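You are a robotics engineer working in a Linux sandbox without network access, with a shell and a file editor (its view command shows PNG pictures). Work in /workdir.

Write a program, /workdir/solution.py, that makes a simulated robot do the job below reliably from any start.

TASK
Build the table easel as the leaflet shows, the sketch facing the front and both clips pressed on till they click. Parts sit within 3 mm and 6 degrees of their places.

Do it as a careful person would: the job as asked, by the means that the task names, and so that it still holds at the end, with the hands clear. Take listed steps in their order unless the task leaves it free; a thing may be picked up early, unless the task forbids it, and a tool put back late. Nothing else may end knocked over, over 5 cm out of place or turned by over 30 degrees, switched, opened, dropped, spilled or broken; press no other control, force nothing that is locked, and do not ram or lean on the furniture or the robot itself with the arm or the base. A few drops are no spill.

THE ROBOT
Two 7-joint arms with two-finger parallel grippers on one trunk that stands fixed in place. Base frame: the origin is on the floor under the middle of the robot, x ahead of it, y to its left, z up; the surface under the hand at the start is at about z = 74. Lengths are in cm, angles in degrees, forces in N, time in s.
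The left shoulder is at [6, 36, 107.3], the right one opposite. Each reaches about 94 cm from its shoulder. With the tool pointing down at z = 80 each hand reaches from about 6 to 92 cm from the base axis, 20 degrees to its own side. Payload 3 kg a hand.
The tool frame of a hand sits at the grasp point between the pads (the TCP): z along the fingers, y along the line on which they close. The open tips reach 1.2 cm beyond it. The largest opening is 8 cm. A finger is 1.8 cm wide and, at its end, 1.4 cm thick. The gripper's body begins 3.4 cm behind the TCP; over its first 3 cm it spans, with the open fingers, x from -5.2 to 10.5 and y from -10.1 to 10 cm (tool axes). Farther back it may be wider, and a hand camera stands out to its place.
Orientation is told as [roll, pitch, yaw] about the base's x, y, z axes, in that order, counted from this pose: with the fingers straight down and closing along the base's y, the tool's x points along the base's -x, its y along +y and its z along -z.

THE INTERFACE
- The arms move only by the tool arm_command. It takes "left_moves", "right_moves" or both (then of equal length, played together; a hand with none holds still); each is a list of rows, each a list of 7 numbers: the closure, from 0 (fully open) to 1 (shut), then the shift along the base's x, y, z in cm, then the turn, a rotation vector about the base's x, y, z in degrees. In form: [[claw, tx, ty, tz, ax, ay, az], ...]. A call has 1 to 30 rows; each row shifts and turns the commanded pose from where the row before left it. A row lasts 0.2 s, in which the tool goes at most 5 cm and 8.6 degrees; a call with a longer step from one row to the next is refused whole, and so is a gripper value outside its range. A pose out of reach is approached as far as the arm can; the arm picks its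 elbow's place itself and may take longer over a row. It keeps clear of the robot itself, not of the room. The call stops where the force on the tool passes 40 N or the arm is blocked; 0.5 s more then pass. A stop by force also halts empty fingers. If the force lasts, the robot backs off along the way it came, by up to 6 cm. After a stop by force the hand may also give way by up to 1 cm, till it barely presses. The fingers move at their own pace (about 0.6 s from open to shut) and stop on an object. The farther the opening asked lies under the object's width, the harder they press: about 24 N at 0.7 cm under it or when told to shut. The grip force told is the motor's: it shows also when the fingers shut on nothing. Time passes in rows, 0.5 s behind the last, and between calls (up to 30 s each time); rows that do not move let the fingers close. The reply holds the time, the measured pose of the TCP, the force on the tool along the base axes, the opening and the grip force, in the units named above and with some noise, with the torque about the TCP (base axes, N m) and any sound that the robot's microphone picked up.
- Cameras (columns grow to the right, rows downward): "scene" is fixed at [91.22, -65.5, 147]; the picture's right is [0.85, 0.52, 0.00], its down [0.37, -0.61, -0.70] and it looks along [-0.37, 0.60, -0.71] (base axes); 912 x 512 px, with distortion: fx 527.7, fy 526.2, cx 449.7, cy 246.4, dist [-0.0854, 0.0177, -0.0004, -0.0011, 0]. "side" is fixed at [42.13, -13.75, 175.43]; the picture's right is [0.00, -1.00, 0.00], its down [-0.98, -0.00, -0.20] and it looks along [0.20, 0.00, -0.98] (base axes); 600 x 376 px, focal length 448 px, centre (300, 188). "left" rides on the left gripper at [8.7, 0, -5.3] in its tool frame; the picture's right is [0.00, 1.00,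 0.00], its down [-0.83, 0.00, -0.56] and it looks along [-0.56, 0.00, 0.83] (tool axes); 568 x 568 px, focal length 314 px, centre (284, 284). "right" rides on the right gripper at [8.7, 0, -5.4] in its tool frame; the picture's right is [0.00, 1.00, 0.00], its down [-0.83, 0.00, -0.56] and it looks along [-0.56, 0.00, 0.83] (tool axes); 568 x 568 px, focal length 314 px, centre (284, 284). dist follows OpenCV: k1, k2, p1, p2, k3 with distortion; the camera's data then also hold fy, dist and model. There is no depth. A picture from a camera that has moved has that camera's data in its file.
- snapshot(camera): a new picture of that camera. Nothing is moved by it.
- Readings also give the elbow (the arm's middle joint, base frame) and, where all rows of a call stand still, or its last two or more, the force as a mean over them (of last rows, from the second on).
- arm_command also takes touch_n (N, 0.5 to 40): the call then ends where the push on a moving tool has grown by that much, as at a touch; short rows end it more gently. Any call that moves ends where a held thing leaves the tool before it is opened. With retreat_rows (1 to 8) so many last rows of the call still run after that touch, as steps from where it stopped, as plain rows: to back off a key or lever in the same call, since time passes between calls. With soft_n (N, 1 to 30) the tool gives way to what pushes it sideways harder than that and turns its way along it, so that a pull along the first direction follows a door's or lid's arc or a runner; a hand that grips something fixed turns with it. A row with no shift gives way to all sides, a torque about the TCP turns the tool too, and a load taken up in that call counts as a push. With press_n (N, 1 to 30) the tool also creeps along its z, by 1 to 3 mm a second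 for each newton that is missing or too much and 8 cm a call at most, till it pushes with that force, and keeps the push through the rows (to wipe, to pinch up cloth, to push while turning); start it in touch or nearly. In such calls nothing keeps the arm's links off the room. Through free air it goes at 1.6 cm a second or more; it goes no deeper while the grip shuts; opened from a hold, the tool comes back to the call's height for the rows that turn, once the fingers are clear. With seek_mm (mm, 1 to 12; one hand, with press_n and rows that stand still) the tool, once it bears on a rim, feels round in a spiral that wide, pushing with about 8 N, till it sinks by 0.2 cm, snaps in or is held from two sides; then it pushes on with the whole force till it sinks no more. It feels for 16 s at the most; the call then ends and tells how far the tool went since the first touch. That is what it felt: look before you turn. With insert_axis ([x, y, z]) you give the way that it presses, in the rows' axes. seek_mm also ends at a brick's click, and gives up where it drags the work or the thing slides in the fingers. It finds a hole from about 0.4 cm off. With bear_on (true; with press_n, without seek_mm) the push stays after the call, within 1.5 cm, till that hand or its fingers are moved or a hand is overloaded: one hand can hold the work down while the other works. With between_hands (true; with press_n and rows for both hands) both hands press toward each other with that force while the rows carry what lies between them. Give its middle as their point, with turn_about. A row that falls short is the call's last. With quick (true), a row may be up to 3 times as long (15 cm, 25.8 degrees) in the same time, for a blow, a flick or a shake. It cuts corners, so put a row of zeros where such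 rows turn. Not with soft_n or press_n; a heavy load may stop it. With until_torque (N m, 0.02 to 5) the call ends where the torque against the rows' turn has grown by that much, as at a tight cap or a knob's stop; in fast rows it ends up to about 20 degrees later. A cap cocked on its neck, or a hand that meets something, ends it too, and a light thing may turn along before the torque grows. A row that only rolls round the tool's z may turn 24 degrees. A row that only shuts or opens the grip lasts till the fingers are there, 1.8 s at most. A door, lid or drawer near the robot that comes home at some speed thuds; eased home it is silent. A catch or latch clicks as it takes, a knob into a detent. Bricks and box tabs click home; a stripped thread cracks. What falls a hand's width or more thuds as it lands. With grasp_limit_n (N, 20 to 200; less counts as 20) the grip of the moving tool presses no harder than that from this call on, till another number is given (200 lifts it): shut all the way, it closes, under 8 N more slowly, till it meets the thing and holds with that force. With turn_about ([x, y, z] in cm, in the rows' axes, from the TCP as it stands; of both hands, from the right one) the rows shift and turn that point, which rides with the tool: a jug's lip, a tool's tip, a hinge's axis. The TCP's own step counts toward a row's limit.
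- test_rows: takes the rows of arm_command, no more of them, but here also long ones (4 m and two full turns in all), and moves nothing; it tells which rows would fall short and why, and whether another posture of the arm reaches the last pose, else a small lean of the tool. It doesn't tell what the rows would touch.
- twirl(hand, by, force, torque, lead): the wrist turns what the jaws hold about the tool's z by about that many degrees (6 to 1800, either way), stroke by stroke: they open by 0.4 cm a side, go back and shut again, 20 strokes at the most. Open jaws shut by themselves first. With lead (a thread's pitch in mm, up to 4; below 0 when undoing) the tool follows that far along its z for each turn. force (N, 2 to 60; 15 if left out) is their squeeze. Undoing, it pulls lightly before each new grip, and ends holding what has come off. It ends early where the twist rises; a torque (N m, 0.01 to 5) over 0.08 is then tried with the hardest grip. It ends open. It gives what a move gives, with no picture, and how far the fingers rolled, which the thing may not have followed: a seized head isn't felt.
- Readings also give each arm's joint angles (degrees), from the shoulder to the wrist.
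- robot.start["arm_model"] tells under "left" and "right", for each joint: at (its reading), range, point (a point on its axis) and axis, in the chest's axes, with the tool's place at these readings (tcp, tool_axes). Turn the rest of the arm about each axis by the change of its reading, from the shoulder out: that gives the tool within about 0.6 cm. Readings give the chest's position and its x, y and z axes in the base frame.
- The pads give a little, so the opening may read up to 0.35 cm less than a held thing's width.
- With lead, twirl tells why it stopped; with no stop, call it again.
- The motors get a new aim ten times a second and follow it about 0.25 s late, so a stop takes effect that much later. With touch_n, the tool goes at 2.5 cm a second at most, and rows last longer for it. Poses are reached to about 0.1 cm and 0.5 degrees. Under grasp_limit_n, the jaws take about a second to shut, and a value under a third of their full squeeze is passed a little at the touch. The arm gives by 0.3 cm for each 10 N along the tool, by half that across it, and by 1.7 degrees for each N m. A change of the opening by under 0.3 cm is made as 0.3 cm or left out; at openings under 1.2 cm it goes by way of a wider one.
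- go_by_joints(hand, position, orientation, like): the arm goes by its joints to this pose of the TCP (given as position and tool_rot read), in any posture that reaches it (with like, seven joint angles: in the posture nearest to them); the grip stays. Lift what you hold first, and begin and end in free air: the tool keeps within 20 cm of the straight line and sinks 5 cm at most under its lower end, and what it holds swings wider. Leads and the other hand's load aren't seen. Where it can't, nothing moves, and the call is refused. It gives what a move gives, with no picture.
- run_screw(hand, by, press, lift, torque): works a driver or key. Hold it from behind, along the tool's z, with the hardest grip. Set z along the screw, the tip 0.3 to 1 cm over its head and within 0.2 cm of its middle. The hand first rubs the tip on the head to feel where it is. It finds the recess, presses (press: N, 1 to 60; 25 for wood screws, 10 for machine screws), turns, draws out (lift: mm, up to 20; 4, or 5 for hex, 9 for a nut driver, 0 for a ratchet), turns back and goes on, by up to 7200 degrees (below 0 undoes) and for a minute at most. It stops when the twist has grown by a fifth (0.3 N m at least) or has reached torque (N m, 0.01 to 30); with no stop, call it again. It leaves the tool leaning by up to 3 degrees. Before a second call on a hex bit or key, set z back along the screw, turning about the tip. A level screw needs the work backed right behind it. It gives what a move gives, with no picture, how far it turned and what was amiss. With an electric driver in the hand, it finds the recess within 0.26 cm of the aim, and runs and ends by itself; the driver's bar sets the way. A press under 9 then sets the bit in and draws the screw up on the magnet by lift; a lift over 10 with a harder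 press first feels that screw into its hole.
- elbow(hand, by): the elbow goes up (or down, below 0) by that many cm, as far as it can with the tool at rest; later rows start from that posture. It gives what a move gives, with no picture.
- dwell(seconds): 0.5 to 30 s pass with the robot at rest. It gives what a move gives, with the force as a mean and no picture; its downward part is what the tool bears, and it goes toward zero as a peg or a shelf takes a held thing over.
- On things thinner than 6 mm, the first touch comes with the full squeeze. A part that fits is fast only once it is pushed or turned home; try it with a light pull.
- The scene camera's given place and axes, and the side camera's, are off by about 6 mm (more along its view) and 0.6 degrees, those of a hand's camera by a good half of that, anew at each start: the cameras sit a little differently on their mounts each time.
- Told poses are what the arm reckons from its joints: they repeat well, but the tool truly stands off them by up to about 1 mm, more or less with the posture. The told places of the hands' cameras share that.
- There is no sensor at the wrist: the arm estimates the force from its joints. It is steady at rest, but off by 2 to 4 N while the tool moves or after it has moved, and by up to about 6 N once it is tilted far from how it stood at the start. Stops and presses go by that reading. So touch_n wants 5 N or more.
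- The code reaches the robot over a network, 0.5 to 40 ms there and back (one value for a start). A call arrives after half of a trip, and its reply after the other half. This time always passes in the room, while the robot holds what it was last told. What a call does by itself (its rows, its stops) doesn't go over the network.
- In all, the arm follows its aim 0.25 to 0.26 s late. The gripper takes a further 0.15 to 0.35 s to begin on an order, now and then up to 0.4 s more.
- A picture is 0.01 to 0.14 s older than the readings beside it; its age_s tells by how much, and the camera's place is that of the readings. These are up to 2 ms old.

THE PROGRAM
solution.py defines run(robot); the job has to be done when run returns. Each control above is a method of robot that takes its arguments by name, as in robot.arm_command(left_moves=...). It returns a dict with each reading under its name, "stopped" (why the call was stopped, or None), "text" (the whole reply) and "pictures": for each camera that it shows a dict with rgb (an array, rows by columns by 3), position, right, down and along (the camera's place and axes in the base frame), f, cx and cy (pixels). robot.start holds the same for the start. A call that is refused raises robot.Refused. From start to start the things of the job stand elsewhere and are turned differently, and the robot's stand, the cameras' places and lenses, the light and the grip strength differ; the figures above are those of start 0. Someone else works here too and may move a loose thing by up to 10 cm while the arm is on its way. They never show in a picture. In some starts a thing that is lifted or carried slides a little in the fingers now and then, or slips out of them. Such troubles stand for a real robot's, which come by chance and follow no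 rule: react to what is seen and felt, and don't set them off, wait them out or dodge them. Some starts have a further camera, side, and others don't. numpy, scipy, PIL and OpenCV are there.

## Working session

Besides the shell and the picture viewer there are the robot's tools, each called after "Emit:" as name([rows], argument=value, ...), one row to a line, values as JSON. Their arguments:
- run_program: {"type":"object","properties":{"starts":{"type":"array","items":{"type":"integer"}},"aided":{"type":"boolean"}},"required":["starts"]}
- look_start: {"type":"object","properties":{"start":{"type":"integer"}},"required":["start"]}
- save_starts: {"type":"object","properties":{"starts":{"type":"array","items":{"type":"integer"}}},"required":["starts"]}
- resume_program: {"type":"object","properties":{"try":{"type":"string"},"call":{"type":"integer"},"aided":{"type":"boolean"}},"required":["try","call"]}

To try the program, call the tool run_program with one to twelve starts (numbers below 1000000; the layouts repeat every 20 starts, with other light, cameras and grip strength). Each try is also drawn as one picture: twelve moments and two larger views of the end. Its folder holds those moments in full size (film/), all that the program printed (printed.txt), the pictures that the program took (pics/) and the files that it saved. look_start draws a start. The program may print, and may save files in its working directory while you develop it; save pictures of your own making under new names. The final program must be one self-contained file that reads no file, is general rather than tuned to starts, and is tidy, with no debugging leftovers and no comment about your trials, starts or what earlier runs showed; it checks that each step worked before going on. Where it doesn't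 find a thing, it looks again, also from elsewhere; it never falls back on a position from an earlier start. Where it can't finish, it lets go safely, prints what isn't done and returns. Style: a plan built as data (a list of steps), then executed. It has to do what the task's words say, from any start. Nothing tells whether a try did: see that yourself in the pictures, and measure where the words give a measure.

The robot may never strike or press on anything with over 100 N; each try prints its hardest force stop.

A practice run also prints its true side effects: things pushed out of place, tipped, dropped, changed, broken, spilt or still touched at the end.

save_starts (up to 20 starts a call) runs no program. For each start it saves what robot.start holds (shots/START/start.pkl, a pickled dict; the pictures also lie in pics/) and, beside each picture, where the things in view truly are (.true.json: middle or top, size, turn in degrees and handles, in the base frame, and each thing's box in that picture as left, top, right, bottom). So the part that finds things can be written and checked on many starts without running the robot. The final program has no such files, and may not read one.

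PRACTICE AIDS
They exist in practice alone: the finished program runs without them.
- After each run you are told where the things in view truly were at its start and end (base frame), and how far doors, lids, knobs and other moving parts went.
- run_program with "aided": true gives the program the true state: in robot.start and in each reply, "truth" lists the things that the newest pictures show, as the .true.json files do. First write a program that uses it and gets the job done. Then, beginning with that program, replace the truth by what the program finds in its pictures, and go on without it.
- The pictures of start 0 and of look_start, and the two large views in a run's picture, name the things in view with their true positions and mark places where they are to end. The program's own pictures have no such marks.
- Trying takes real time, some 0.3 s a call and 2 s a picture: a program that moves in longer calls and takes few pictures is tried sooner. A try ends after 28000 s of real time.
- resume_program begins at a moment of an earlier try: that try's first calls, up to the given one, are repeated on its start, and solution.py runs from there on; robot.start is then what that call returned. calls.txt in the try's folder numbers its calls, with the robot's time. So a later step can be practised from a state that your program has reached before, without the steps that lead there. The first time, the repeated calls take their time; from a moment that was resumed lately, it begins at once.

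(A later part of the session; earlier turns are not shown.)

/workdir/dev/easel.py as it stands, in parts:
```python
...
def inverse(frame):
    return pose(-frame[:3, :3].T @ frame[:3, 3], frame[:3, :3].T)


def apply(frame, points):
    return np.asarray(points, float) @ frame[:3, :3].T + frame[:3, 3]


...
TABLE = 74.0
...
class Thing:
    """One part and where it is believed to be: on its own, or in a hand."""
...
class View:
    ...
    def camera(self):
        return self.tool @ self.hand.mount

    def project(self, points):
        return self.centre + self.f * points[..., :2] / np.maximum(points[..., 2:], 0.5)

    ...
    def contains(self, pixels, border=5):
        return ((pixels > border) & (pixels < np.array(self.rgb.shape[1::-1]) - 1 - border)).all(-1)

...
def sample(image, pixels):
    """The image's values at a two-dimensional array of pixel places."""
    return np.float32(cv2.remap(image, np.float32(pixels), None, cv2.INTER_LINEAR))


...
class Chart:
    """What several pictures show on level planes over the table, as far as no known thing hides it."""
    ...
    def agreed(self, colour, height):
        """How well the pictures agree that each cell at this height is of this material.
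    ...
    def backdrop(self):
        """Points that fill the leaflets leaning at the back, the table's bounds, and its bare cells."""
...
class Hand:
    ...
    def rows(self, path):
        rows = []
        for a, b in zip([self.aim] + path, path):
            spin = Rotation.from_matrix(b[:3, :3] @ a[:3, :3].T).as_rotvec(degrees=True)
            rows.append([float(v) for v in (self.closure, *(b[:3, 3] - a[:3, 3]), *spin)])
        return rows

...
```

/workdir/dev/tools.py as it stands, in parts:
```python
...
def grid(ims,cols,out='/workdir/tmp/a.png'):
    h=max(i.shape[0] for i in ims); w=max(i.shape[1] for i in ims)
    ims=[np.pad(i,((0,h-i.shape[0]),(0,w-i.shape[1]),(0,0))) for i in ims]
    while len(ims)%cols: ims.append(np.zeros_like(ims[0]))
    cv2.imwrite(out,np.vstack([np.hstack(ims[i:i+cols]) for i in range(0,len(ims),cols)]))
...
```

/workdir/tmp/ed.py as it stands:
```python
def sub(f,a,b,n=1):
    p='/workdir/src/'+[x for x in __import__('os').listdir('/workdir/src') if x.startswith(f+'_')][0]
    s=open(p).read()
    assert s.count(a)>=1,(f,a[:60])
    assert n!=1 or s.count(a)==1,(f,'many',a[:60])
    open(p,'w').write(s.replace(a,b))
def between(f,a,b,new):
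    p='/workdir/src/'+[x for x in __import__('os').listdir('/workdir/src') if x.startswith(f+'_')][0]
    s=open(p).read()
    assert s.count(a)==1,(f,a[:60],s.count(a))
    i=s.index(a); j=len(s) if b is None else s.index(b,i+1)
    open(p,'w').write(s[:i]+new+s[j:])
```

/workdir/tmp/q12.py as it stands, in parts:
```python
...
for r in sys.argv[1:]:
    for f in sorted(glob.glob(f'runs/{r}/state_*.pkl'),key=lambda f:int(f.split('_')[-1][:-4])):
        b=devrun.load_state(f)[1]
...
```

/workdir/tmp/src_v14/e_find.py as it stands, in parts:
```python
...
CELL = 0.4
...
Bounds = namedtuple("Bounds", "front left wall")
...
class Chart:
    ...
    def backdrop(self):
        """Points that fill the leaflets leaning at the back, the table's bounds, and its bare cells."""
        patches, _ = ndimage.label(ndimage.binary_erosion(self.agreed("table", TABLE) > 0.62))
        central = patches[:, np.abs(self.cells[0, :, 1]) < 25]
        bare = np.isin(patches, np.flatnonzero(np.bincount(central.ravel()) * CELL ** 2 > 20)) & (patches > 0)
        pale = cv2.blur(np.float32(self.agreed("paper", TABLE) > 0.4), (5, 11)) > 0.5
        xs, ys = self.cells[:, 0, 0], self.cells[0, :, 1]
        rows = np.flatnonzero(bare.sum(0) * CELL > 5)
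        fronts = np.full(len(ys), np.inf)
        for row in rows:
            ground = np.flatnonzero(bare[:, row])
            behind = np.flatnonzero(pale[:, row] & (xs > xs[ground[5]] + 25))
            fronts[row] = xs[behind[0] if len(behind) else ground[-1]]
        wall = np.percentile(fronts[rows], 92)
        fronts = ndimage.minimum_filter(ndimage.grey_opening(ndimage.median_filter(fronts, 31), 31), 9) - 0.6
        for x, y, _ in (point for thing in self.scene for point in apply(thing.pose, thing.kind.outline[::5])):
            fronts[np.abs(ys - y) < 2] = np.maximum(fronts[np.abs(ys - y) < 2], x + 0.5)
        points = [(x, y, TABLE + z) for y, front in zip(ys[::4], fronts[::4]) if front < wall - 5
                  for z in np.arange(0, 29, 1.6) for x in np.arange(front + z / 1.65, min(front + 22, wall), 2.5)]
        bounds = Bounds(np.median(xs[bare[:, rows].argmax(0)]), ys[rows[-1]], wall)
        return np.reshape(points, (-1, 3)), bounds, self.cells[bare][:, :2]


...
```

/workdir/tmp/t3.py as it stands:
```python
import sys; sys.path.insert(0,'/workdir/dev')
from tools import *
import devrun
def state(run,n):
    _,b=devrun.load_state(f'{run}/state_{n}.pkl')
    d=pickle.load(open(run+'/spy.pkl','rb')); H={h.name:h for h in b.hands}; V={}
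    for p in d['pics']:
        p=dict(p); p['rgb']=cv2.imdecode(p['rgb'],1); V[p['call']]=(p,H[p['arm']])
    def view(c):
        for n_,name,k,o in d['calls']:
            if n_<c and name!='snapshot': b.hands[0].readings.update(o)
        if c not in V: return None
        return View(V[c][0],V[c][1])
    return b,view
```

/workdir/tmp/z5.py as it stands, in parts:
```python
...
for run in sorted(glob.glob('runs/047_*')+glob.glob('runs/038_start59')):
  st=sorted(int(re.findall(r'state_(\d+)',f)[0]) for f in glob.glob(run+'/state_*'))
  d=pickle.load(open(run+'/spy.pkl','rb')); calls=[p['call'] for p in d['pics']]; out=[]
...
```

```bash
cd /workdir; cat tmp/rep.py; cat dev/tools.py; ls tmp/*.py dev; grep -l "backdrop" tmp/*.py dev/*.py
```

```text
# replays a recorded try offline; reports memory
import sys,resource,time; sys.path.insert(0,'/workdir/dev')
import pickle,cv2,numpy as np,easel,devrun
def rss():
class End(BaseException): pass
class R:
    class Refused(Exception): pass
    def __init__(s,run,upto):
        d=pickle.load(open('/workdir/runs/'+run+'/spy.pkl','rb')); s.calls=d['calls']; s.start=d['start']; s.n=0; s.upto=upto
        s.pics={p['call']:p for p in d['pics'] if p['call']<=upto}; s.hw=0
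    def __getattr__(s,name):
        def g(**k):
            if s.n>=min(s.upto,len(s.calls)): raise End
            n,nm,kk,o=s.calls[s.n]
            if nm!=name: print('diverged at',n,name,nm); raise End
            s.n+=1; o=dict(o)
            if name=='snapshot':
                p=dict(s.pics.pop(n)); p['rgb']=cv2.imdecode(p['rgb'],1); o['pictures']={k['camera']:p}
            s.mem(name)
            return o
        return g
    def mem(s,what):
        now,hw=rss()
        if hw>s.hw+15: print('MEM',s.n,what,now,hw,f'{time.process_time():.0f}s',flush=True); s.hw=hw
if __name__=='__main__':
    print('after import',rss()); r=R(sys.argv[1],int(sys.argv[2])); print('after load',rss())
    def note(*a):
        r.mem(' '.join(devrun.fmt(x) for x in a)[:50])
        if len(sys.argv)>3 and a[0] in sys.argv[3].split(','): print(r.n,*map(devrun.fmt,a))
    easel.note=note
    try: easel.run(r)
    except End: pass
    print('end',r.n,rss(),time.process_time())
import sys,pickle; sys.path.insert(0,'/workdir/dev')
from easel import *
import easel
class FakeHand:
    def __init__(s,n):
        s.name=n; s.told_mount=pose((8.66,0,-5.37 if n=='left' else -5.41),np.c_[Y,unit(np.array([-.8268,0,-.5625])),unit(np.array([-.5625,0,.8268]))]); s.mount=s.told_mount.copy()
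KINDS={'easel base':BASE,'easel side':SIDE,'cross rail':RAIL,'pencil ledge':LEDGE,'drawing board':BOARD,'stump cup':CUP,'board clip':CLIP,'slotted rack':RACK,'board holder':HOLDER}
def truth_things(tr):
    out=[]
    for t in tr:
        if t['name'] in KINDS:
            k=KINDS[t['name']]; R=turn(Z,t['yaw'])@turn(X,t['tilt'])
            out.append(Thing(k,pose(np.array(t['centre'])-R@k.solid.middle,R)))
    return out
def overlay(view,things,scale=1,gain=1.3,crop=None,fit=None):
    im=np.clip(255*(view.rgb/255.)**(1/gain),0,255).astype(np.uint8)[:,:,::-1]
    im=cv2.resize(im,None,fx=scale,fy=scale,interpolation=cv2.INTER_CUBIC)
    f=fit or Fit([view],{t:loose(t,1,1) for t in things},things) if things else None
    for t in things:
        pts,px,n,e=f.samples(view,t,3.5)
        for p in px:
            q=((p+.5)*scale-.5).round().astype(int); im[q[1],q[0]]=(255,255,0)
            if scale>=2: im[q[1]:q[1]+2,q[0]:q[0]+2]=(255,255,0)
    if crop is not None: im=im[int(crop[1]*scale):int(crop[3]*scale),int(crop[0]*scale):int(crop[2]*scale)]
    return cv2.rotate(im,cv2.ROTATE_180)
def grid(ims,cols,out='/workdir/tmp/a.png'):
    h=max(i.shape[0] for i in ims); w=max(i.shape[1] for i in ims)
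    ims=[np.pad(i,((0,h-i.shape[0]),(0,w-i.shape[1]),(0,0))) for i in ims]
    while len(ims)%cols: ims.append(np.zeros_like(ims[0]))
    cv2.imwrite(out,np.vstack([np.hstack(ims[i:i+cols]) for i in range(0,len(ims),cols)]))
def tw(T): t=to_twist(T); return np.r_[t[:3],np.degrees(t[3:])].round(3)
def yaw_of(T): return round(float(np.degrees(np.arctan2(T[1,0],T[0,0]))),2)
np.set_printoptions(suppress=True,linewidth=200)
def load_spy(path):
    d=pickle.load(open(path+'/spy.pkl','rb')); H={n:FakeHand(n) for n in('left','right')}
    for n in H:
        if len(d['start_pics'])>1: H[n].told_mount=inverse(reading_pose(d['start'],n))@camera_pose(d['start_pics'][n]); H[n].mount=H[n].told_mount.copy()
    V=[]
    for p in d['pics']:
        p=dict(p); p['rgb']=cv2.imdecode(p['rgb'],1); v=View(p,H[p['arm']],p['gap']); v.tag=p['tag']; v.truth=p['truth']; V.append(v)
    return d,H,V
def all_truth(s):
    import json,glob
    out={}
    for f in sorted(glob.glob(f'/workdir/shots/{s}/pics/*.true.json')):
        j=json.load(open(f)); j=j['things'] if isinstance(j,dict) and 'things' in j else j
        for t in j: out[(t['name'],tuple(t['centre']))]=t
    return list(out.values())
tmp/cal.py
tmp/calls.py
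tmp/col.py
tmp/creep.py
tmp/d1.py
tmp/diag.py
tmp/e.py
tmp/e1.py
tmp/e2.py
tmp/e3.py
tmp/e4.py
tmp/e5.py
tmp/e6.py
tmp/e7.py
tmp/e8.py
tmp/easel_old.py
tmp/ed.py
tmp/edit1.py
tmp/edit10.py
tmp/edit11.py
tmp/edit12.py
tmp/edit13.py
tmp/edit14.py
tmp/edit15.py
tmp/edit16.py
tmp/edit17.py
tmp/edit2.py
tmp/edit3.py
tmp/edit4.py
tmp/edit9.py
tmp/fallback_027.py
tmp/fallback_029.py
tmp/fallback_046.py
tmp/final_049.py
tmp/final_try.py
tmp/m.py
tmp/mc.py
tmp/mont.py
tmp/ortho.py
tmp/ov.py
tmp/overview.py
tmp/pics.py
tmp/plot.py
tmp/q1.py
tmp/q10.py
tmp/q11.py
tmp/q12.py
tmp/q13.py
tmp/q2.py
tmp/q3.py
tmp/q4.py
tmp/q5.py
tmp/q6.py
tmp/q7.py
tmp/q8.py
tmp/q9.py
tmp/rep.py
tmp/replay.py
tmp/t1.py
tmp/t10.py
tmp/t11.py
tmp/t12.py
tmp/t13.py
tmp/t14.py
tmp/t15.py
tmp/t2.py
tmp/t3.py
tmp/t4.py
tmp/t5.py
tmp/t6.py
tmp/t7.py
tmp/t8.py
tmp/t9.py
tmp/u1.py
tmp/u2.py
tmp/u3.py
tmp/v1.py
tmp/v2.py
tmp/v3.py
tmp/v4.py
tmp/v5.py
tmp/v6.py
tmp/v7.py
tmp/v8.py
tmp/w1.py
tmp/w2.py
tmp/w3.py
tmp/w4.py
tmp/w5.py
tmp/x1.py
tmp/x2.py
tmp/x3.py
tmp/x4.py
tmp/x5.py
tmp/y1.py
tmp/y2.py
tmp/y3.py
tmp/z1.py
tmp/z2.py
tmp/z3.py
tmp/z4.py
tmp/z5.py
tmp/z6.py

dev:
__pycache__
ba.py
basic.py
build.sh
devrun.py
dims.py
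easel.py
exp1.py
exp2.py
exp3.py
exp4.py
final.py
rect.py
scen.py
sheet.py
spy.py
stub.sh
tools.py
tmp/diag.py
tmp/easel_old.py
tmp/edit11.py
tmp/edit12.py
tmp/edit16.py
tmp/fallback_027.py
tmp/fallback_029.py
tmp/fallback_046.py
tmp/final_049.py
tmp/final_try.py
tmp/plot.py
tmp/q13.py
tmp/t1.py
tmp/t6.py
tmp/v3.py
tmp/v7.py
dev/easel.py
```

```bash
cd /workdir; cat > tmp/q14.py <<'E'
import sys,time,glob,re,os; sys.path.insert(0,'/workdir/tmp')
from t3 import *
os.makedirs('tmp/charts',exist_ok=True)
for d in sys.argv[1:]:
    name=os.path.basename(d)
    try:
        n=min(int(re.findall(r'state_(\d+)',f)[0]) for f in glob.glob(d+'/state_*.pkl'))
        b,view=state(d,n)
        vs=[v for v in map(view,range(1,n+1)) if v is not None]
        c=Chart(vs,b.things)
        T,P=c.agreed("table",TABLE),c.agreed("paper",TABLE)
        seen=0
        for v,depth in zip(vs,c.depths):
            points = apply(inverse(v.camera()), c.cells + Z * TABLE); pixels = v.project(points)
            seen = seen+(v.contains(pixels) & (points[..., 2] > 2) & (points[..., 2] < sample(depth, pixels / 4) + 1))
        pickle.dump(dict(T=np.float32(T),P=np.float32(P),seen=np.uint8(seen),things=[(t.kind.name,t.pose) for t in b.things]),open(f'tmp/charts/{name}.pkl','wb'))
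        print(name,int(name.split('start')[1])%20,len(vs),np.round(b.bounds,1),len(b.backdrop),flush=True)
    except Exception as e: print(name,'ERR',repr(e)[:80])
E
(python3 tmp/q14.py runs/051_* runs/050_* runs/049_* > tmp/o1.txt &  python3 tmp/q14.py runs/048_* runs/047_* runs/045_* runs/044_* runs/043_* runs/042_* > tmp/o2.txt; wait); cat tmp/o1.txt tmp/o2.txt | sort -k2,2n
```

```text
044_start78 ERR ValueError('min() iterable argument is empty')
049_start100 0 12 [ 39.6  31.6 109.2] 4849
050_start155 ERR FileNotFoundError(2, 'No such file or directory')
051_start180 0 12 [ 39.6  32.  109.6] 4877
049_start101 1 12 [29.6 36.4 99.2] 4813
051_start181 1 12 [29.6 37.2 99.2] 4795
047_start82 2 10 [ 34.8  54.9 109.6] 5640
051_start182 2 12 [ 34.8  42.  104.8] 5248
047_start83 3 10 [ 44.8  36.4 112.7] 5463
048_start103 3 10 [ 44.8  36.4 111. ] 4898
049_start123 3 12 [ 44.4  36.4 114. ] 5504
049_start143 3 12 [ 44.8  36.4 114. ] 4806
050_start163 3 12 [ 44.8  36.4 114.4] 5609
047_start84 4 10 [29.6 46.4 98.8] 5521
050_start164 4 12 [29.6 46.4 99.2] 5395
047_start85 5 10 [24.8 41.2 94. ] 4620
048_start105 5 10 [24.8 41.6 94. ] 4620
047_start86 6 10 [ 34.4  46.4 103.6] 5531
050_start166 6 12 [ 34.4  46.4 104. ] 5342
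047_start87 7 10 [24.8 41.2 94.4] 4730
050_start167 7 12 [24.4 41.6 94. ] 4730
051_start167 7 12 [24.4 41.6 94. ] 4730
042_start68 8 10 [ 44.8  41.2 113.2] 5219
047_start88 8 10 [ 44.8  41.2 113.1] 5373
050_start168 8 12 [ 44.8  41.6 114. ] 5613
051_start168 8 12 [ 44.8  41.6 114. ] 5611
042_start69 9 10 [29.6 31.6 99.2] 4485
047_start89 9 10 [29.6 31.2 99.2] 4484
050_start169 9 12 [29.6 31.6 99.2] 4517
042_start70 10 10 [24.8 46.4 94.4] 5154
047_start90 10 10 [24.8 46.4 94.4] 5148
048_start110 10 10 [24.4 46.4 94. ] 5151
049_start130 10 12 [24.8 46.4 94.4] 5265
051_start170 10 12 [24.8 46.4 94.4] 5126
042_start71 11 10 [ 44.8  41.2 112.3] 4502
047_start91 11 10 [ 44.8  41.2 113.2] 5062
048_start111 11 10 [ 44.8  41.2 109.5] 3488
051_start171 11 12 [ 44.4  41.2 114. ] 5217
042_start72 12 10 [ 34.8  41.6 104. ] 5170
047_start92 12 10 [ 34.8  41.2 104. ] 5170
050_start152 12 12 [ 34.4  41.6 104.4] 5261
051_start172 12 12 [ 34.8  41.6 104. ] 5228
042_start73 13 10 [29.6 26.4 99.2] 4678
047_start93 13 10 [29.6 26.8 99.2] 4518
050_start153 13 12 [29.6 26.4 99.6] 4480
042_start74 14 10 [29.6 31.6 99.2] 4537
048_start94 14 10 [29.6 31.6 99.2] 4537
050_start154 14 12 [29.6 31.6 99.2] 4549
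042_start75 15 10 [ 39.6  36.4 109.2] 5038
048_start95 15 10 [ 39.6  36.4 108.8] 4839
051_start155 15 12 [ 39.6  38.  109.6] 4927
042_start76 16 10 [29.6 46.4 99.2] 5491
048_start96 16 10 [29.6 46.4 99.2] 4945
049_start116 16 12 [30.  46.4 99.2] 5518
051_start176 16 12 [29.6 61.2 99.2] 6475
042_start77 17 10 [ 39.6  36.4 108.8] 4957
048_start97 17 10 [ 39.6  36.4 109.2] 4946
050_start157 17 12 [ 39.6  36.4 109.2] 4946
051_start157 17 12 [ 39.6  36.4 108.8] 4943
042_start78 18 10 [ 34.8  36.4 104. ] 4744
043_start78 18 14 [ 34.8  36.4 104. ] 4744
045_start78 18 0 [ 34.8  36.4 104. ] 4744
049_start98 18 12 [ 34.8  36.4 104. ] 4786
050_start158 18 12 [ 34.4  36.8 104. ] 4776
042_start79 19 10 [24.8 36.4 94.4] 4330
049_start99 19 12 [24.8 36.4 94.4] 4422
051_start179 19 12 [ 24.8  61.2 104.8] 5630
```

```bash
cd /workdir; cat > tmp/q15.py <<'E'
import sys,glob,os; sys.path.insert(0,'/workdir/tmp')
from t3 import *
KN={k.name:k for k in KIT}
class C(Chart):
    def __init__(s,name):
        d=pickle.load(open(f'tmp/charts/{name}.pkl','rb')); s.d=d
        Chart.__init__(s,[],[Thing(KN[k],f) for k,f in d['things']])
    def agreed(s,colour,h): return s.d['T' if colour=='table' else 'P']
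def draw(name,scale=1):
    c=C(name); pts,bounds,bare=c.backdrop()
    im=np.uint8(255*np.dstack([c.d['P'],c.d['T'],c.d['P']]).clip(0,1))
    def ij(p): return np.rint((np.asarray(p)[...,:2]-c.cells[0,0,:2])/CELL).astype(int)
    a=ij(bare); im[a[:,0],a[:,1],0]=200
    low=pts[pts[:,2]<74.1]
    for i,j in ij(low): cv2.circle(im,(int(j),int(i)),1,(0,0,255),-1)
    i,j=ij([bounds.front,bounds.left]); w=ij([bounds.wall,0])[0]
    cv2.line(im,(0,int(i)),(400,int(i)),(0,255,255)); cv2.line(im,(int(j),0),(int(j),400),(0,255,255)); cv2.line(im,(0,int(w)),(400,int(w)),(0,255,255))
    im=np.ascontiguousarray(im[::-1,::-1]); im=cv2.resize(im,None,fx=scale,fy=scale,interpolation=cv2.INTER_NEAREST)
    cv2.putText(im,name,(4,14),0,.5,(255,255,255),1); return im
if __name__=='__main__':
    if sys.argv[1]=='all':
        for f in sorted(glob.glob('tmp/charts/*.pkl'),key=lambda f:int(f.split('start')[1][:-4])%20):
            n=os.path.basename(f)[:-4]
            if n=='045_start78': continue
            pts,bounds,bare=C(n).backdrop(); print(n,int(n.split('start')[1])%20,np.round(bounds,1),len(pts),len(bare), 'nearest',(pts[:,0].min()-bounds.front).round(1))
    else: grid([draw(n,1.3) for n in sys.argv[1:]],3)
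E
python3 tmp/q15.py 051_start176 049_start116 051_start179 047_start82 051_start182 048_start111 051_start155 049_start99 048_start96
```

```text
(no output)
```

View /workdir/tmp/a.png

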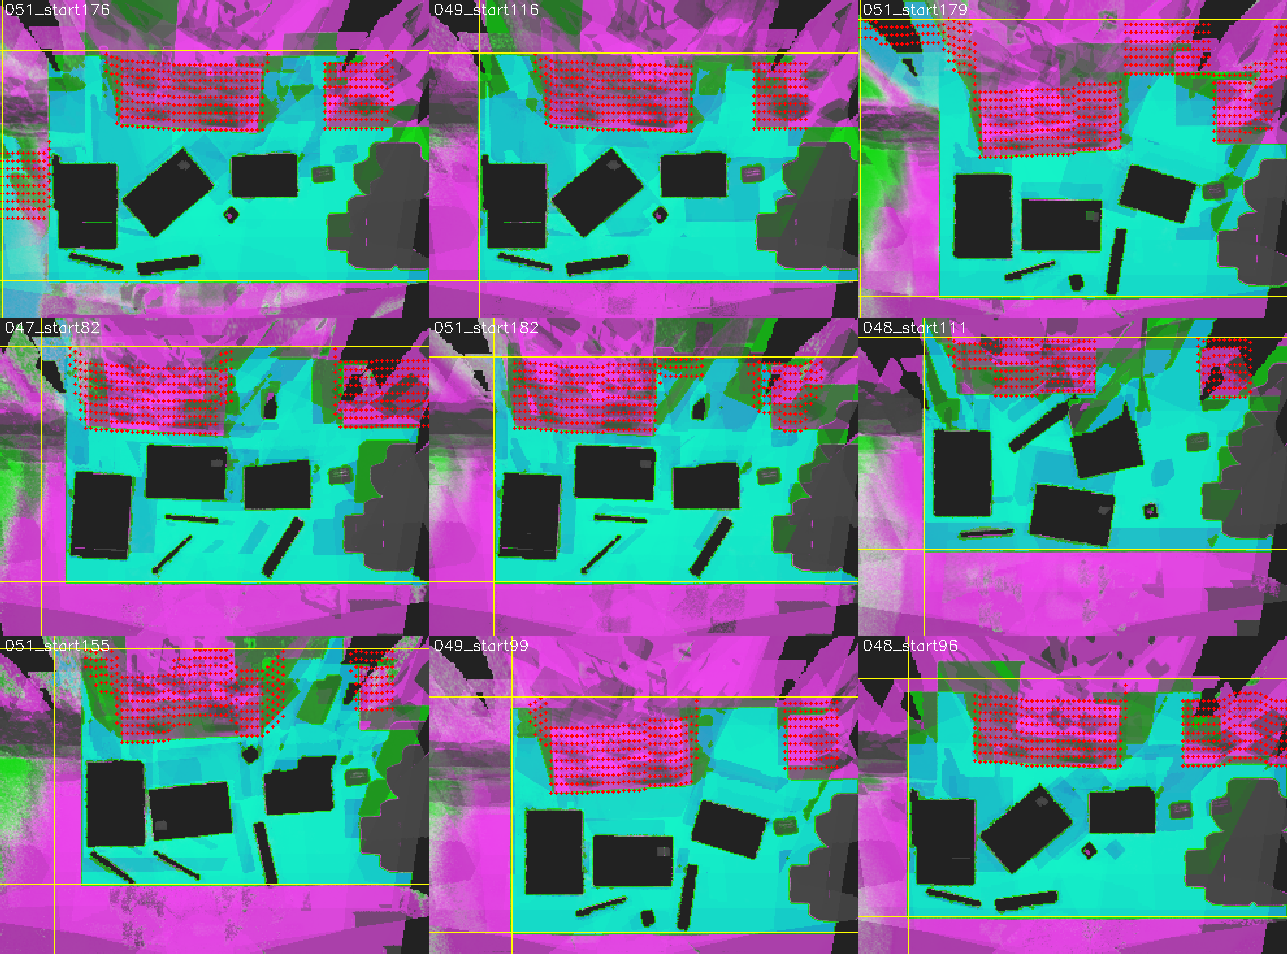

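```bash
cd /workdir; cat > tmp/q16.py <<'E'
import sys; sys.path.insert(0,'/workdir/tmp')
from q15 import *
for f in sorted(glob.glob('tmp/charts/*.pkl'),key=lambda f:int(f.split('start')[1][:-4])%20):
    n=os.path.basename(f)[:-4]
    if n=='045_start78': continue
    c=C(n); G=c.d['T']-c.d['P']; xs,ys=c.cells[:,0,0],c.cells[0,:,1]
    a=ndimage.gaussian_filter1d(G.mean(1),1.5,order=1); b=-ndimage.gaussian_filter1d(G.mean(0),1.5,order=1)
    def two(p,v):
        i=p.argmax(); q=p.copy(); q[max(0,i-6):i+7]=0; j=q.argmax(); return f'{v[i]:.1f} {p[i]:.3f} | {v[j]:.1f} {q[j]/p[i]:.2f}'
    print(n,int(n.split('start')[1])%20,'   ',two(a,xs),'   ',two(b,ys))
E
python3 tmp/q16.py
```

```text
049_start100 0     39.2 0.262 | 66.0 0.17     32.0 0.167 | 42.4 0.30
051_start180 0     39.2 0.247 | 66.4 0.19     32.0 0.162 | 37.2 0.35
049_start101 1     28.8 0.245 | 64.4 0.21     37.2 0.169 | 41.6 0.43
051_start181 1     28.8 0.253 | 64.4 0.21     37.2 0.129 | 40.4 0.52
051_start182 2     34.0 0.293 | 76.4 0.12     42.0 0.183 | -7.6 0.46
047_start82 2     34.0 0.291 | 76.4 0.14     42.0 0.171 | -7.6 0.30
049_start143 3     44.0 0.253 | 73.6 0.16     36.8 0.222 | -12.4 0.18
047_start83 3     44.0 0.251 | 74.0 0.18     36.8 0.163 | -12.0 0.24
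048_start103 3     44.0 0.238 | 74.0 0.14     36.8 0.126 | 40.4 0.72
049_start123 3     44.0 0.231 | 73.6 0.15     36.8 0.231 | -12.4 0.22
050_start163 3     44.0 0.243 | 74.0 0.14     37.2 0.149 | 49.6 0.29
047_start84 4     29.2 0.282 | 64.4 0.16     47.2 0.161 | 2.8 0.22
050_start164 4     28.8 0.285 | 64.4 0.18     47.2 0.161 | 2.8 0.33
048_start105 5     24.0 0.230 | 51.2 0.16     42.0 0.176 | 20.8 0.18
047_start85 5     24.0 0.243 | 51.2 0.17     42.0 0.193 | -13.2 0.22
047_start86 6     34.0 0.287 | 67.2 0.08     47.2 0.144 | 36.8 0.33
050_start166 6     34.0 0.277 | 105.6 0.09     46.8 0.128 | 24.8 0.36
050_start167 7     24.0 0.239 | 110.8 0.12     42.0 0.194 | 22.4 0.21
047_start87 7     24.0 0.244 | 106.4 0.13     42.0 0.199 | 33.2 0.26
051_start167 7     24.0 0.240 | 111.2 0.12     42.0 0.195 | 22.0 0.20
051_start168 8     44.0 0.236 | 19.2 0.20     42.0 0.133 | 22.0 0.26
050_start168 8     44.0 0.236 | 19.2 0.20     42.0 0.135 | 22.0 0.26
047_start88 8     44.0 0.251 | 49.2 0.08     42.0 0.157 | 22.0 0.26
042_start68 8     44.0 0.268 | 108.0 0.08     42.0 0.155 | 22.0 0.29
047_start89 9     29.2 0.234 | 66.0 0.15     32.0 0.204 | 10.4 0.20
042_start69 9     28.8 0.222 | 66.0 0.17     32.0 0.163 | 40.8 0.32
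050_start169 9     28.8 0.241 | 65.6 0.15     32.0 0.180 | 38.4 0.25
051_start170 10     24.0 0.260 | 49.6 0.14     46.8 0.199 | 25.6 0.21
048_start110 10     24.0 0.261 | 49.6 0.13     46.8 0.192 | 38.8 0.26
047_start90 10     24.0 0.245 | 50.0 0.14     46.8 0.178 | 36.8 0.25
049_start130 10     24.0 0.269 | 49.6 0.13     46.8 0.205 | 25.6 0.20
042_start70 10     24.0 0.259 | 108.0 0.16     46.8 0.201 | 26.0 0.24
047_start91 11     44.0 0.228 | 81.2 0.17     42.0 0.175 | -11.2 0.21
042_start71 11     44.0 0.257 | 81.2 0.14     42.0 0.150 | 29.2 0.28
051_start171 11     44.0 0.258 | 80.8 0.16     42.0 0.165 | -11.2 0.30
048_start111 11     44.0 0.252 | 81.2 0.13     42.0 0.184 | 20.8 0.26
047_start92 12     34.0 0.291 | 62.4 0.09     42.0 0.211 | 22.4 0.23
051_start172 12     34.0 0.289 | 75.6 0.12     42.0 0.192 | 22.4 0.20
050_start152 12     34.0 0.264 | 77.2 0.12     42.0 0.186 | 22.4 0.25
042_start72 12     34.0 0.289 | 75.2 0.11     42.0 0.163 | 47.6 0.21
050_start153 13     28.8 0.224 | 67.2 0.13     27.2 0.192 | 42.0 0.30
042_start73 13     29.2 0.235 | 67.6 0.14     27.2 0.173 | 34.0 0.33
047_start93 13     28.8 0.220 | 67.6 0.11     27.2 0.193 | 7.2 0.19
048_start94 14     28.8 0.243 | 64.0 0.15     32.0 0.171 | 41.2 0.52
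042_start74 14     28.8 0.220 | 64.4 0.16     32.0 0.149 | 38.4 0.42
050_start154 14     29.2 0.230 | 64.0 0.15     32.0 0.166 | 36.8 0.32
048_start95 15     38.8 0.263 | 110.0 0.14     36.8 0.149 | 40.4 0.50
042_start75 15     39.2 0.259 | 74.4 0.08     36.8 0.149 | 39.6 0.39
051_start155 15     39.2 0.261 | 98.4 0.07     36.8 0.185 | -40.4 0.17
049_start116 16     29.2 0.288 | 65.6 0.12     46.8 0.180 | -18.0 0.18
048_start96 16     28.8 0.285 | 65.6 0.13     46.8 0.168 | 37.6 0.27
042_start76 16     29.2 0.284 | 65.6 0.12     47.2 0.156 | 26.0 0.24
051_start176 16     28.8 0.230 | 65.6 0.15     47.2 0.136 | 26.0 0.28
051_start157 17     39.2 0.253 | 71.2 0.12     36.8 0.132 | -7.6 0.33
048_start97 17     38.8 0.238 | 71.2 0.15     36.8 0.104 | 16.4 0.44
042_start77 17     38.8 0.251 | 71.2 0.13     36.8 0.140 | -7.6 0.34
050_start157 17     38.8 0.256 | 71.2 0.11     36.8 0.133 | -7.6 0.32
043_start78 18     34.0 0.296 | 72.0 0.21     37.2 0.212 | -14.8 0.21
042_start78 18     34.0 0.281 | 72.0 0.12     37.2 0.176 | -5.6 0.31
049_start98 18     34.0 0.285 | 72.0 0.15     36.8 0.182 | -14.8 0.26
050_start158 18     34.0 0.252 | 72.0 0.17     36.8 0.193 | -6.0 0.26
042_start79 19     24.0 0.235 | 62.4 0.13     36.8 0.166 | 39.6 0.31
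051_start179 19     24.0 0.245 | 62.4 0.15     37.2 0.195 | 14.4 0.23
049_start99 19     24.0 0.241 | 62.4 0.15     36.8 0.210 | 14.4 0.20
```

```bash
cd /workdir; cat > tmp/q16.py <<'E'
import sys; sys.path.insert(0,'/workdir/tmp')
from q15 import *
res={}
for f in sorted(glob.glob('tmp/charts/*.pkl'),key=lambda f:int(f.split('start')[1][:-4])%20):
    n=os.path.basename(f)[:-4]
    if n=='045_start78': continue
    c=C(n); xs,ys=c.cells[:,0,0],c.cells[0,:,1]
    for nm,G in (('T-P',c.d['T']-c.d['P']),('T',c.d['T']),('2T-P',2*c.d['T']-c.d['P'])):
      for depth in (40,55,70):
        a=ndimage.gaussian_filter1d(G.mean(1),1.5,order=1); fr=xs[a.argmax()]
        b=-ndimage.gaussian_filter1d(G[(xs>fr)&(xs<fr+depth)].mean(0),1.5,order=1)
        i=b.argmax(); q=b.copy(); q[max(0,i-6):i+7]=0
        res.setdefault((nm,depth),[]).append((round(q.max()/b[i],2),n,ys[i].round(1),ys[q.argmax()].round(1)))
for k,v in res.items(): print(k,[tuple(map(str,x)) for x in sorted(v)[-3:]])
E
python3 tmp/q16.py
```

```text
('T-P', 40) [('0.54', '042_start74', '32.0', '11.2'), ('0.57', '051_start176', '47.2', '26.0'), ('0.58', '051_start181', '37.2', '16.0')]
('T-P', 55) [('0.44', '051_start181', '37.2', '16.0'), ('0.45', '048_start97', '36.8', '16.4'), ('0.53', '048_start103', '36.8', '40.4')]
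('T-P', 70) [('0.4', '048_start95', '36.8', '40.4'), ('0.45', '048_start97', '36.8', '16.4'), ('0.7', '048_start103', '36.8', '40.4')]
('T', 40) [('0.97', '042_start69', '32.0', '10.8'), ('0.99', '049_start101', '16.0', '37.2'), ('0.99', '051_start168', '42.0', '22.4')]
('T', 55) [('0.88', '050_start166', '47.2', '25.2'), ('0.9', '051_start181', '37.2', '16.0'), ('0.97', '051_start176', '47.2', '26.0')]
('T', 70) [('0.83', '051_start176', '47.2', '26.0'), ('0.86', '048_start97', '36.8', '16.8'), ('0.88', '050_start166', '47.2', '25.2')]
('2T-P', 40) [('0.75', '042_start74', '32.0', '11.2'), ('0.79', '051_start181', '37.2', '16.0'), ('0.85', '051_start176', '47.2', '26.0')]
('2T-P', 55) [('0.55', '042_start68', '42.0', '22.0'), ('0.58', '048_start97', '36.8', '16.4'), ('0.58', '051_start181', '37.2', '16.0')]
('2T-P', 70) [('0.52', '051_start181', '37.2', '16.0'), ('0.58', '048_start103', '36.8', '40.4'), ('0.58', '048_start97', '36.8', '16.4')]
```

```bash
cd /workdir; cat > tmp/edit18.py <<'E'
from ed import *
between('e','''        patches, _ = ndimage.label(ndimage.binary_erosion(self.agreed("table", TABLE) > 0.62))''','''        rows = np.flatnonzero(bare.sum(0) * CELL > 5)''','''        table, paper = (self.agreed(colour, TABLE) for colour in ("table", "paper"))
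        xs, ys, green = self.cells[:, 0, 0], self.cells[0, :, 1], table - paper
        edge = xs[ndimage.gaussian_filter1d(green.mean(1), 1.5, order=1).argmax()]
        left = ys[ndimage.gaussian_filter1d(green[(xs > edge) & (xs < edge + 55)].mean(0), 1.5, order=1).argmin()]
        patches, _ = ndimage.label(ndimage.binary_erosion((table > 0.62) & np.outer(xs > edge, ys < left)))
        central = patches[:, np.abs(ys) < 25]
        bare = np.isin(patches, np.flatnonzero(np.bincount(central.ravel()) * CELL ** 2 > 20)) & (patches > 0)
        pale = cv2.blur(np.float32(paper > 0.4), (5, 11)) > 0.5
''')
sub('e','''        bounds = Bounds(np.median(xs[bare[:, rows].argmax(0)]), ys[rows[-1]], wall)
        return np.reshape(points, (-1, 3)), bounds, self.cells[bare][:, :2]''','''        return np.reshape(points, (-1, 3)), Bounds(edge, left, wall), self.cells[bare][:, :2]''')
E
cat tmp/ed.py; cd tmp && python3 edit18.py; cd ..; sed -n '/def backdrop/,/^def footprint/p' src/e_find.py; dev/build.sh;  python3 tmp/q15.py all
```

```text
def sub(f,a,b,n=1):
    p='/workdir/src/'+[x for x in __import__('os').listdir('/workdir/src') if x.startswith(f+'_')][0]
    s=open(p).read()
    assert s.count(a)>=1,(f,a[:60])
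    assert n!=1 or s.count(a)==1,(f,'many',a[:60])
    open(p,'w').write(s.replace(a,b))
def between(f,a,b,new):
    p='/workdir/src/'+[x for x in __import__('os').listdir('/workdir/src') if x.startswith(f+'_')][0]
    s=open(p).read()
    assert s.count(a)==1,(f,a[:60],s.count(a))
    i=s.index(a); j=len(s) if b is None else s.index(b,i+1)
    open(p,'w').write(s[:i]+new+s[j:])
    def backdrop(self):
        """Points that fill the leaflets leaning at the back, the table's bounds, and its bare cells."""
        table, paper = (self.agreed(colour, TABLE) for colour in ("table", "paper"))
        xs, ys, green = self.cells[:, 0, 0], self.cells[0, :, 1], table - paper
        edge = xs[ndimage.gaussian_filter1d(green.mean(1), 1.5, order=1).argmax()]
        left = ys[ndimage.gaussian_filter1d(green[(xs > edge) & (xs < edge + 55)].mean(0), 1.5, order=1).argmin()]
        patches, _ = ndimage.label(ndimage.binary_erosion((table > 0.62) & np.outer(xs > edge, ys < left)))
        central = patches[:, np.abs(ys) < 25]
        bare = np.isin(patches, np.flatnonzero(np.bincount(central.ravel()) * CELL ** 2 > 20)) & (patches > 0)
        pale = cv2.blur(np.float32(paper > 0.4), (5, 11)) > 0.5
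        rows = np.flatnonzero(bare.sum(0) * CELL > 5)
        fronts = np.full(len(ys), np.inf)
        for row in rows:
            ground = np.flatnonzero(bare[:, row])
            behind = np.flatnonzero(pale[:, row] & (xs > xs[ground[5]] + 25))
            fronts[row] = xs[behind[0] if len(behind) else ground[-1]]
        wall = np.percentile(fronts[rows], 92)
        fronts = ndimage.minimum_filter(ndimage.grey_opening(ndimage.median_filter(fronts, 31), 31), 9) - 0.6
        for x, y, _ in (point for thing in self.scene for point in apply(thing.pose, thing.kind.outline[::5])):
            fronts[np.abs(ys - y) < 2] = np.maximum(fronts[np.abs(ys - y) < 2], x + 0.5)
        points = [(x, y, TABLE + z) for y, front in zip(ys[::4], fronts[::4]) if front < wall - 5
                  for z in np.arange(0, 29, 1.6) for x in np.arange(front + z / 1.65, min(front + 22, wall), 2.5)]
        return np.reshape(points, (-1, 3)), Bounds(edge, left, wall), self.cells[bare][:, :2]


def footprint(kind, frame, half):
049_start100 0 [ 39.2  32.  109.2] 5015 16420 nearest 20.6
051_start180 0 [ 39.2  32.  109.2] 4555 16734 nearest 29.8
049_start101 1 [ 28.8  37.2 100. ] 4918 21722 nearest 43.8
051_start181 1 [28.8 37.2 99.2] 4787 21091 nearest 44.6
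051_start182 2 [ 34.   42.  104.1] 4323 21247 nearest 47.0
047_start82 2 [ 34.   42.  107.2] 5328 20977 nearest 46.6
049_start143 3 [ 44.   36.8 114. ] 3430 20522 nearest 47.0
047_start83 3 [ 44.   36.8 115.2] 4392 19192 nearest 46.6
048_start103 3 [ 44.   36.8 114.8] 4885 18392 nearest 46.6
049_start123 3 [ 44.   36.8 114. ] 5563 19125 nearest 46.6
050_start163 3 [ 44.   37.2 114.4] 4869 19130 nearest 47.0
047_start84 4 [ 29.2  47.2 111.6] 4931 22864 nearest 47.0
050_start164 4 [ 28.8  47.2 102.8] 5815 23830 nearest 46.2
048_start105 5 [24.  42.  97.2] 4510 21082 nearest 43.0
047_start85 5 [24.  42.  95.2] 4620 21177 nearest 43.0
047_start86 6 [ 34.   47.2 108.4] 5830 21572 nearest 40.6
050_start166 6 [ 34.   46.8 114. ] 5404 20931 nearest 40.6
050_start167 7 [ 24.  42. 104.] 5344 22234 nearest 41.8
047_start87 7 [ 24.  42. 104.] 4873 21435 nearest 41.8
051_start167 7 [ 24.  42. 104.] 5360 22169 nearest 41.8
051_start168 8 [ 44.   42.  113.6] 5291 16926 nearest 42.6
050_start168 8 [ 44.   42.  113.6] 5178 17033 nearest 42.6
047_start88 8 [ 44.   42.  112.4] 5076 14310 nearest 40.4
042_start68 8 [ 44.   42.  114.4] 6195 16807 nearest 42.6
047_start89 9 [ 29.2  32.  107.2] 4699 22035 nearest 47.4
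042_start69 9 [ 28.8  32.  101.6] 4546 21542 nearest 47.4
050_start169 9 [ 28.8  32.  100.4] 4529 21174 nearest 47.8
051_start170 10 [ 24.   46.8 103. ] 4838 20851 nearest 39.8
048_start110 10 [ 24.   46.8 100.8] 4464 20596 nearest 39.8
047_start90 10 [24.  46.8 96. ] 5359 20308 nearest 39.8
049_start130 10 [24.  46.8 94. ] 4678 20778 nearest 39.8
042_start70 10 [24.  46.8 98. ] 4394 21417 nearest 39.8
047_start91 11 [ 44.   42.  112.4] 3796 19818 nearest 48.2
042_start71 11 [ 44.  42. 114.] 5011 20537 nearest 47.4
051_start171 11 [ 44.  42. 114.] 4197 21732 nearest 48.2
048_start111 11 [ 44.   42.  109.5] 2271 19521 nearest 47.8
047_start92 12 [ 34.  42. 104.] 4498 19571 nearest 44.6
051_start172 12 [ 34.   42.  104.4] 5233 20654 nearest 44.6
050_start152 12 [ 34.   42.  104.4] 4871 19660 nearest 44.6
042_start72 12 [ 34.   42.  104.4] 4667 19202 nearest 44.6
050_start153 13 [28.8 27.2 99.6] 4806 19443 nearest 41.4
042_start73 13 [29.2 27.2 99.2] 4451 18905 nearest 41.8
047_start93 13 [28.8 27.2 99.2] 4277 19485 nearest 41.4
048_start94 14 [ 28.8  32.  102.7] 4483 21971 nearest 43.4
042_start74 14 [ 28.8  32.  110. ] 5311 21670 nearest 43.4
050_start154 14 [ 29.2  32.  104.3] 4544 22151 nearest 43.0
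048_start95 15 [ 38.8  36.8 115.2] 3987 18548 nearest 44.6
042_start75 15 [ 39.2  36.8 114.4] 5094 21020 nearest 44.6
051_start155 15 [ 39.2  36.8 112.1] 4398 17935 nearest 44.2
049_start116 16 [29.2 46.8 99.3] 4417 21616 nearest 46.6
048_start96 16 [ 28.8  46.8 102.7] 5537 22030 nearest 47.4
042_start76 16 [29.2 47.2 99.2] 5133 22559 nearest 46.6
051_start176 16 [ 28.8  47.2 100.8] 4746 22746 nearest 47.4
051_start157 17 [ 39.2  36.8 110.8] 4080 20568 nearest 40.6
048_start97 17 [ 38.8  36.8 115.2] 4376 20531 nearest 41.0
042_start77 17 [ 38.8  36.8 115.2] 4532 21416 nearest 41.0
050_start157 17 [ 38.8  36.8 110.8] 4120 20797 nearest 41.0
043_start78 18 [ 34.   37.2 104. ] 5655 22196 nearest 29.4
042_start78 18 [ 34.   36.8 112.8] 4529 21578 nearest 45.8
049_start98 18 [ 34.   36.8 105.6] 4823 22037 nearest 45.4
050_start158 18 [ 34.   37.2 108.4] 4384 21882 nearest 45.4
042_start79 19 [ 24.   36.8 106. ] 5221 20881 nearest 43.8
051_start179 19 [24.  36.8 96.8] 4392 21819 nearest 43.8
049_start99 19 [24.  36.8 97.2] 4508 21774 nearest 43.8
```

```bash
cd /workdir; cut -c1-220 runs/051_start155/log.txt | grep -v "measure\| at " | head -150
```

```text
24 24s seeking base 0 False 0
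24 24s seeking base 8 False 0.94
24 24s found base 0.94 [61.84 3.32 75] [0 0 1]
24 24s seeking rack 0 False 0
24 24s seeking rack 8 False 0.83
24 24s found rack 0.83 [63.94 26.22 74.93] [0 0 1]
24 24s seeking holder 0 False 0
24 24s seeking holder 8 False 0.75
24 24s found holder 0.75 [67.72 -29.52 76.01] [0 0 1]
24 24s seeking side 6 False 0.86
24 24s found side 0.86 [68.95 30.22 82.14] [0 0 1]
24 24s seeking side 4 False 0.85
24 24s found side 0.85 [68.98 22.21 82.12] [0 0 1]
24 24s seeking board 3 False 0.63
24 24s found board 0.63 [71.77 -29.16 82.22] [0 0 1]
24 24s seeking clip 4 False 0.87
24 24s found clip 0.87 [64.23 -25.76 77.87] [0 0.03 1]
24 24s seeking clip 3 False 0.84
24 24s found clip 0.84 [64.84 -33.78 77.9] [0 0.03 1]
24 24s seeking ledge 1 False 0.24
24 24s seeking ledge 14 False 0.85
24 24s found ledge 0.85 [48.93 -19.69 75.17] [0 0 1]
24 24s seeking rail 4 False 0.01
24 24s seeking rail 14 False 0.87
24 24s found rail 0.87 [45.64 7.6 75.4] [0 0.02 1]
24 24s seeking rail 4 False 0.01
24 24s seeking rail 14 False 0.84
24 24s found rail 0.84 [44.72 27.13 75.39] [0 0.01 1]
24 24s seeking cup 1 False 0
24 24s seeking cup 14 False 0.65
24 24s found cup 0.65 [79.08 -14.79 76.92] [0.01 -0.01 1]
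24 24s ==== left side
24 24s way left side put in left [0 0.7 12.3] 0.9 0.17 [62.74 -5.15 74.78] None
30 67s relocate side 0.98 0.97 136 [-0.12 -0.03 0.02] [0.09 -0.03 -0.19]
33 70s relocate side 0.96 0.97 218 [0.04 0.01 0.03] [0.04 -0.05 0.15]
35 72s gripped 0.86 35.1 [-1.6 -0.7 2.3]
78 134s seeking side 4 False 0.02
78 134s seeking side 14 False 0.63
78 134s found side 0.63 [62.56 -18.04 74.88] [1 0 -0.01]
78 134s ==== left side
78 134s way left side put in left [0 0.7 12.3] 0.9 0.26 [62.79 -5.17 74.75] None
84 155s relocate side 0.97 0.91 137 [-0.07 -0.02 0.03] [0.1 -0.14 -0.04]
87 158s relocate side 0.96 0.91 218 [0 0 0.01] [0.02 0.02 -0.02]
89 160s gripped 0.86 34.6 [-1.7 -0.9 1.8]
94 169s refit side 0.57 (0.78 214) [0.06 -0.06 1.36] [-0.02 0.16 -0.1]
94 169s refit side 0.78 (0.99 189) [-0.06 -0.06 1.66] [-0.02 0.58 -0.1]
97 175s watcher [-25.2 3.54 15.31] 56.01
103 178s rim 1.2 0 [0 0]
106 182s down -0.35 False [0.83] [[0.04 0]] [-1.4 -1.3 1.6]
110 185s home 0 [0.01] [[-0.03 -0.05]] [-3.1 1.8 5.2] 0
117 190s released 0.85 [-0.01 -0.01 0.02 0.21 0 -0.14]
117 190s ==== right side
117 190s way right side drag right [2.17 0.89 5.79] 0 0 [55.62 -22.66 74.96] None
122 214s relocate side 0.95 0.41 310.5 [0.38 -0.13 0.07] [-0.1 -0.2 4.24]
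122 214s PRINT Looking again, because the part is not where it was.
122 214s TROUBLE the part is not where it was
158 254s seeking side 6 False 0.65
158 254s reconsider side 0.65 0.65
158 254s   seated left side [0 -0.02 0.02 0.19 0.16 -0.23]
158 254s ==== right side
158 254s way right side drag right [2.17 0.89 5.79] 0 0 [55.62 -22.66 74.96] None
163 274s relocate side 0.96 0.42 305.5 [0.37 -0.15 0.04] [-0.21 0 4.1]
163 274s PRINT Looking again, because the part is not where it was.
163 274s TROUBLE the part is not where it was
199 314s seeking side 6 False 0.66
199 314s reconsider side 0.66 0.66
199 314s   seated left side [-0.01 -0.02 0.02 0.22 0.17 -0.21]
199 314s ==== right side
199 314s way right side drag right [2.17 0.89 5.79] 0 0 [55.62 -22.66 74.96] None
204 336s relocate side 0.96 0.45 309.5 [0.37 -0.08 0.05] [-0.16 -0.11 4]
204 336s PRINT Looking again, because the part is not where it was.
204 336s TROUBLE the part is not where it was
240 379s seeking side 6 False 0.66
240 379s reconsider side 0.64 0.66
240 379s   seated left side [0 -0.03 0.02 0.18 0.17 -0.18]
240 379s ==== right side
240 379s way right side drag right [2.37 0.55 6.18] 0 17 [52.94 -23.08 74.99] None
245 405s relocate side 0.96 0.42 316.5 [0.05 -0.07 0.06] [-0.22 -0.14 0.44]
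245 405s PRINT Looking again, because the part is not where it was.
245 405s TROUBLE the part is not where it was
281 450s seeking side 6 False 0.66
281 450s reconsider side 0.65 0.66
281 450s   seated left side [0 -0.02 0.03 0.23 0.16 -0.22]
281 450s ==== right side
281 450s way right side drag right [2.37 0.55 6.18] 0 17 [52.94 -23.08 74.99] None
286 477s relocate side 0.96 0.41 317.5 [0.04 -0.01 0.05] [-0.16 -0.21 0.34]
286 477s PRINT Looking again, because the part is not where it was.
286 477s TROUBLE the part is not where it was
322 521s seeking side 6 False 0.66
322 521s reconsider side 0.67 0.66
322 521s   seated left side [-0.01 -0.03 0.02 0.22 0.18 -0.23]
322 521s ==== right side
322 521s way right side drag right [2.37 0.55 6.18] 0 17 [52.94 -23.08 74.99] None
327 546s relocate side 0.96 0.41 321.5 [0 -0.03 0.04] [-0.25 -0.08 0.27]
327 546s PRINT Looking again, because the part is not where it was.
327 546s TROUBLE the part is not where it was
363 587s seeking side 6 False 0.66
363 587s reconsider side 0.66 0.66
363 587s   seated left side [-0.01 -0.03 0.02 0.23 0.13 -0.2]
363 587s ==== right side
363 587s way right side drag right [2.36 0.86 0.17] 0 17 [48.68 -8.2 74.99] None
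368 617s relocate side 0.94 0.45 262 [-0.57 -0.45 -0.01] [-0.17 0.21 -4.09]
368 617s PRINT Looking again, because the part is not where it was.
368 617s TROUBLE the part is not where it was
404 660s seeking side 6 False 0.66
404 660s reconsider side 0.66 0.66
404 660s   seated left side [0 -0.02 0.02 0.21 0.15 -0.2]
404 660s ==== right side
404 660s way right side drag right [2.16 0.9 5.8] 0 0 [55.43 -23.19 74.95] None
409 681s relocate side 0.95 0.49 314 [0.56 0.35 0.08] [-0.09 -0.18 4.26]
409 681s PRINT Looking again, because the part is not where it was.
409 681s TROUBLE the part is not where it was
445 723s seeking side 6 False 0.67
445 723s reconsider side 0.67 0.67
445 723s   seated left side [0 -0.03 0.02 0.2 0.17 -0.19]
445 723s ==== right side
445 723s way right side drag right [2.37 0.55 6.19] 0 17 [55.43 -22.86 75.02] None
450 746s relocate side 0.96 0.38 342.5 [0.07 -0.01 0.05] [-0.13 -0.08 0.38]
450 746s PRINT Looking again, because the part is not where it was.
450 746s TROUBLE the part is not where it was
486 788s seeking side 6 False 0.68
486 788s reconsider side 0.67 0.68
486 788s   seated left side [-0.01 -0.03 0.02 0.22 0.16 -0.21]
486 788s ==== right side
486 788s way right side drag right [2.37 0.55 6.19] 0 17 [55.43 -22.86 75.02] None
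491 813s relocate side 0.96 0.38 344.5 [0.03 0 0.05] [-0.19 -0.09 0.28]
491 813s PRINT Looking again, because the part is not where it was.
491 813s TROUBLE the part is not where it was
527 858s seeking side 6 False 0.67
527 858s reconsider side 0.67 0.67
527 858s   seated left side [-0.01 -0.03 0.02 0.23 0.17 -0.2]
527 858s ==== right side
527 858s way right side drag right [2.37 0.55 6.19] 0 17 [55.43 -22.86 75.02] None
532 882s relocate side 0.96 0.39 344.5 [0.06 0.05 0.06] [-0.28 -0.16 0.36]
532 882s PRINT Looking again, because the part is not where it was.
532 882s TROUBLE the part is not where it was
568 925s seeking side 6 False 0.65
568 925s reconsider side 0.65 0.65
568 925s   seated left side [0 -0.03 0.02 0.21 0.17 -0.21]
568 925s ==== right side
568 925s way right side drag right [2.37 0.55 6.19] 0 17 [55.43 -22.86 75.02] None
573 953s relocate side 0.96 0.4 354.5 [0.02 0.59 0.01] [-0.54 -0.02 0.29]
573 953s PRINT Looking again, because the part is not where it was.
573 953s TROUBLE the part is not where it was
610 1002s seeking side 6 False 0.64
610 1002s reconsider side 0.64 0.64
610 1002s   seated left side [0 -0.02 0.02 0.2 0.17 -0.21]
610 1002s ==== right side
610 1002s way right side drag right [2.15 0.89 5.81] 0 0 [53.43 -21.46 75.02] None
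615 1024s relocate side 0.96 0.43 292.5 [-0.31 0.37 0.06] [-0.06 0.16 -4.5]
```

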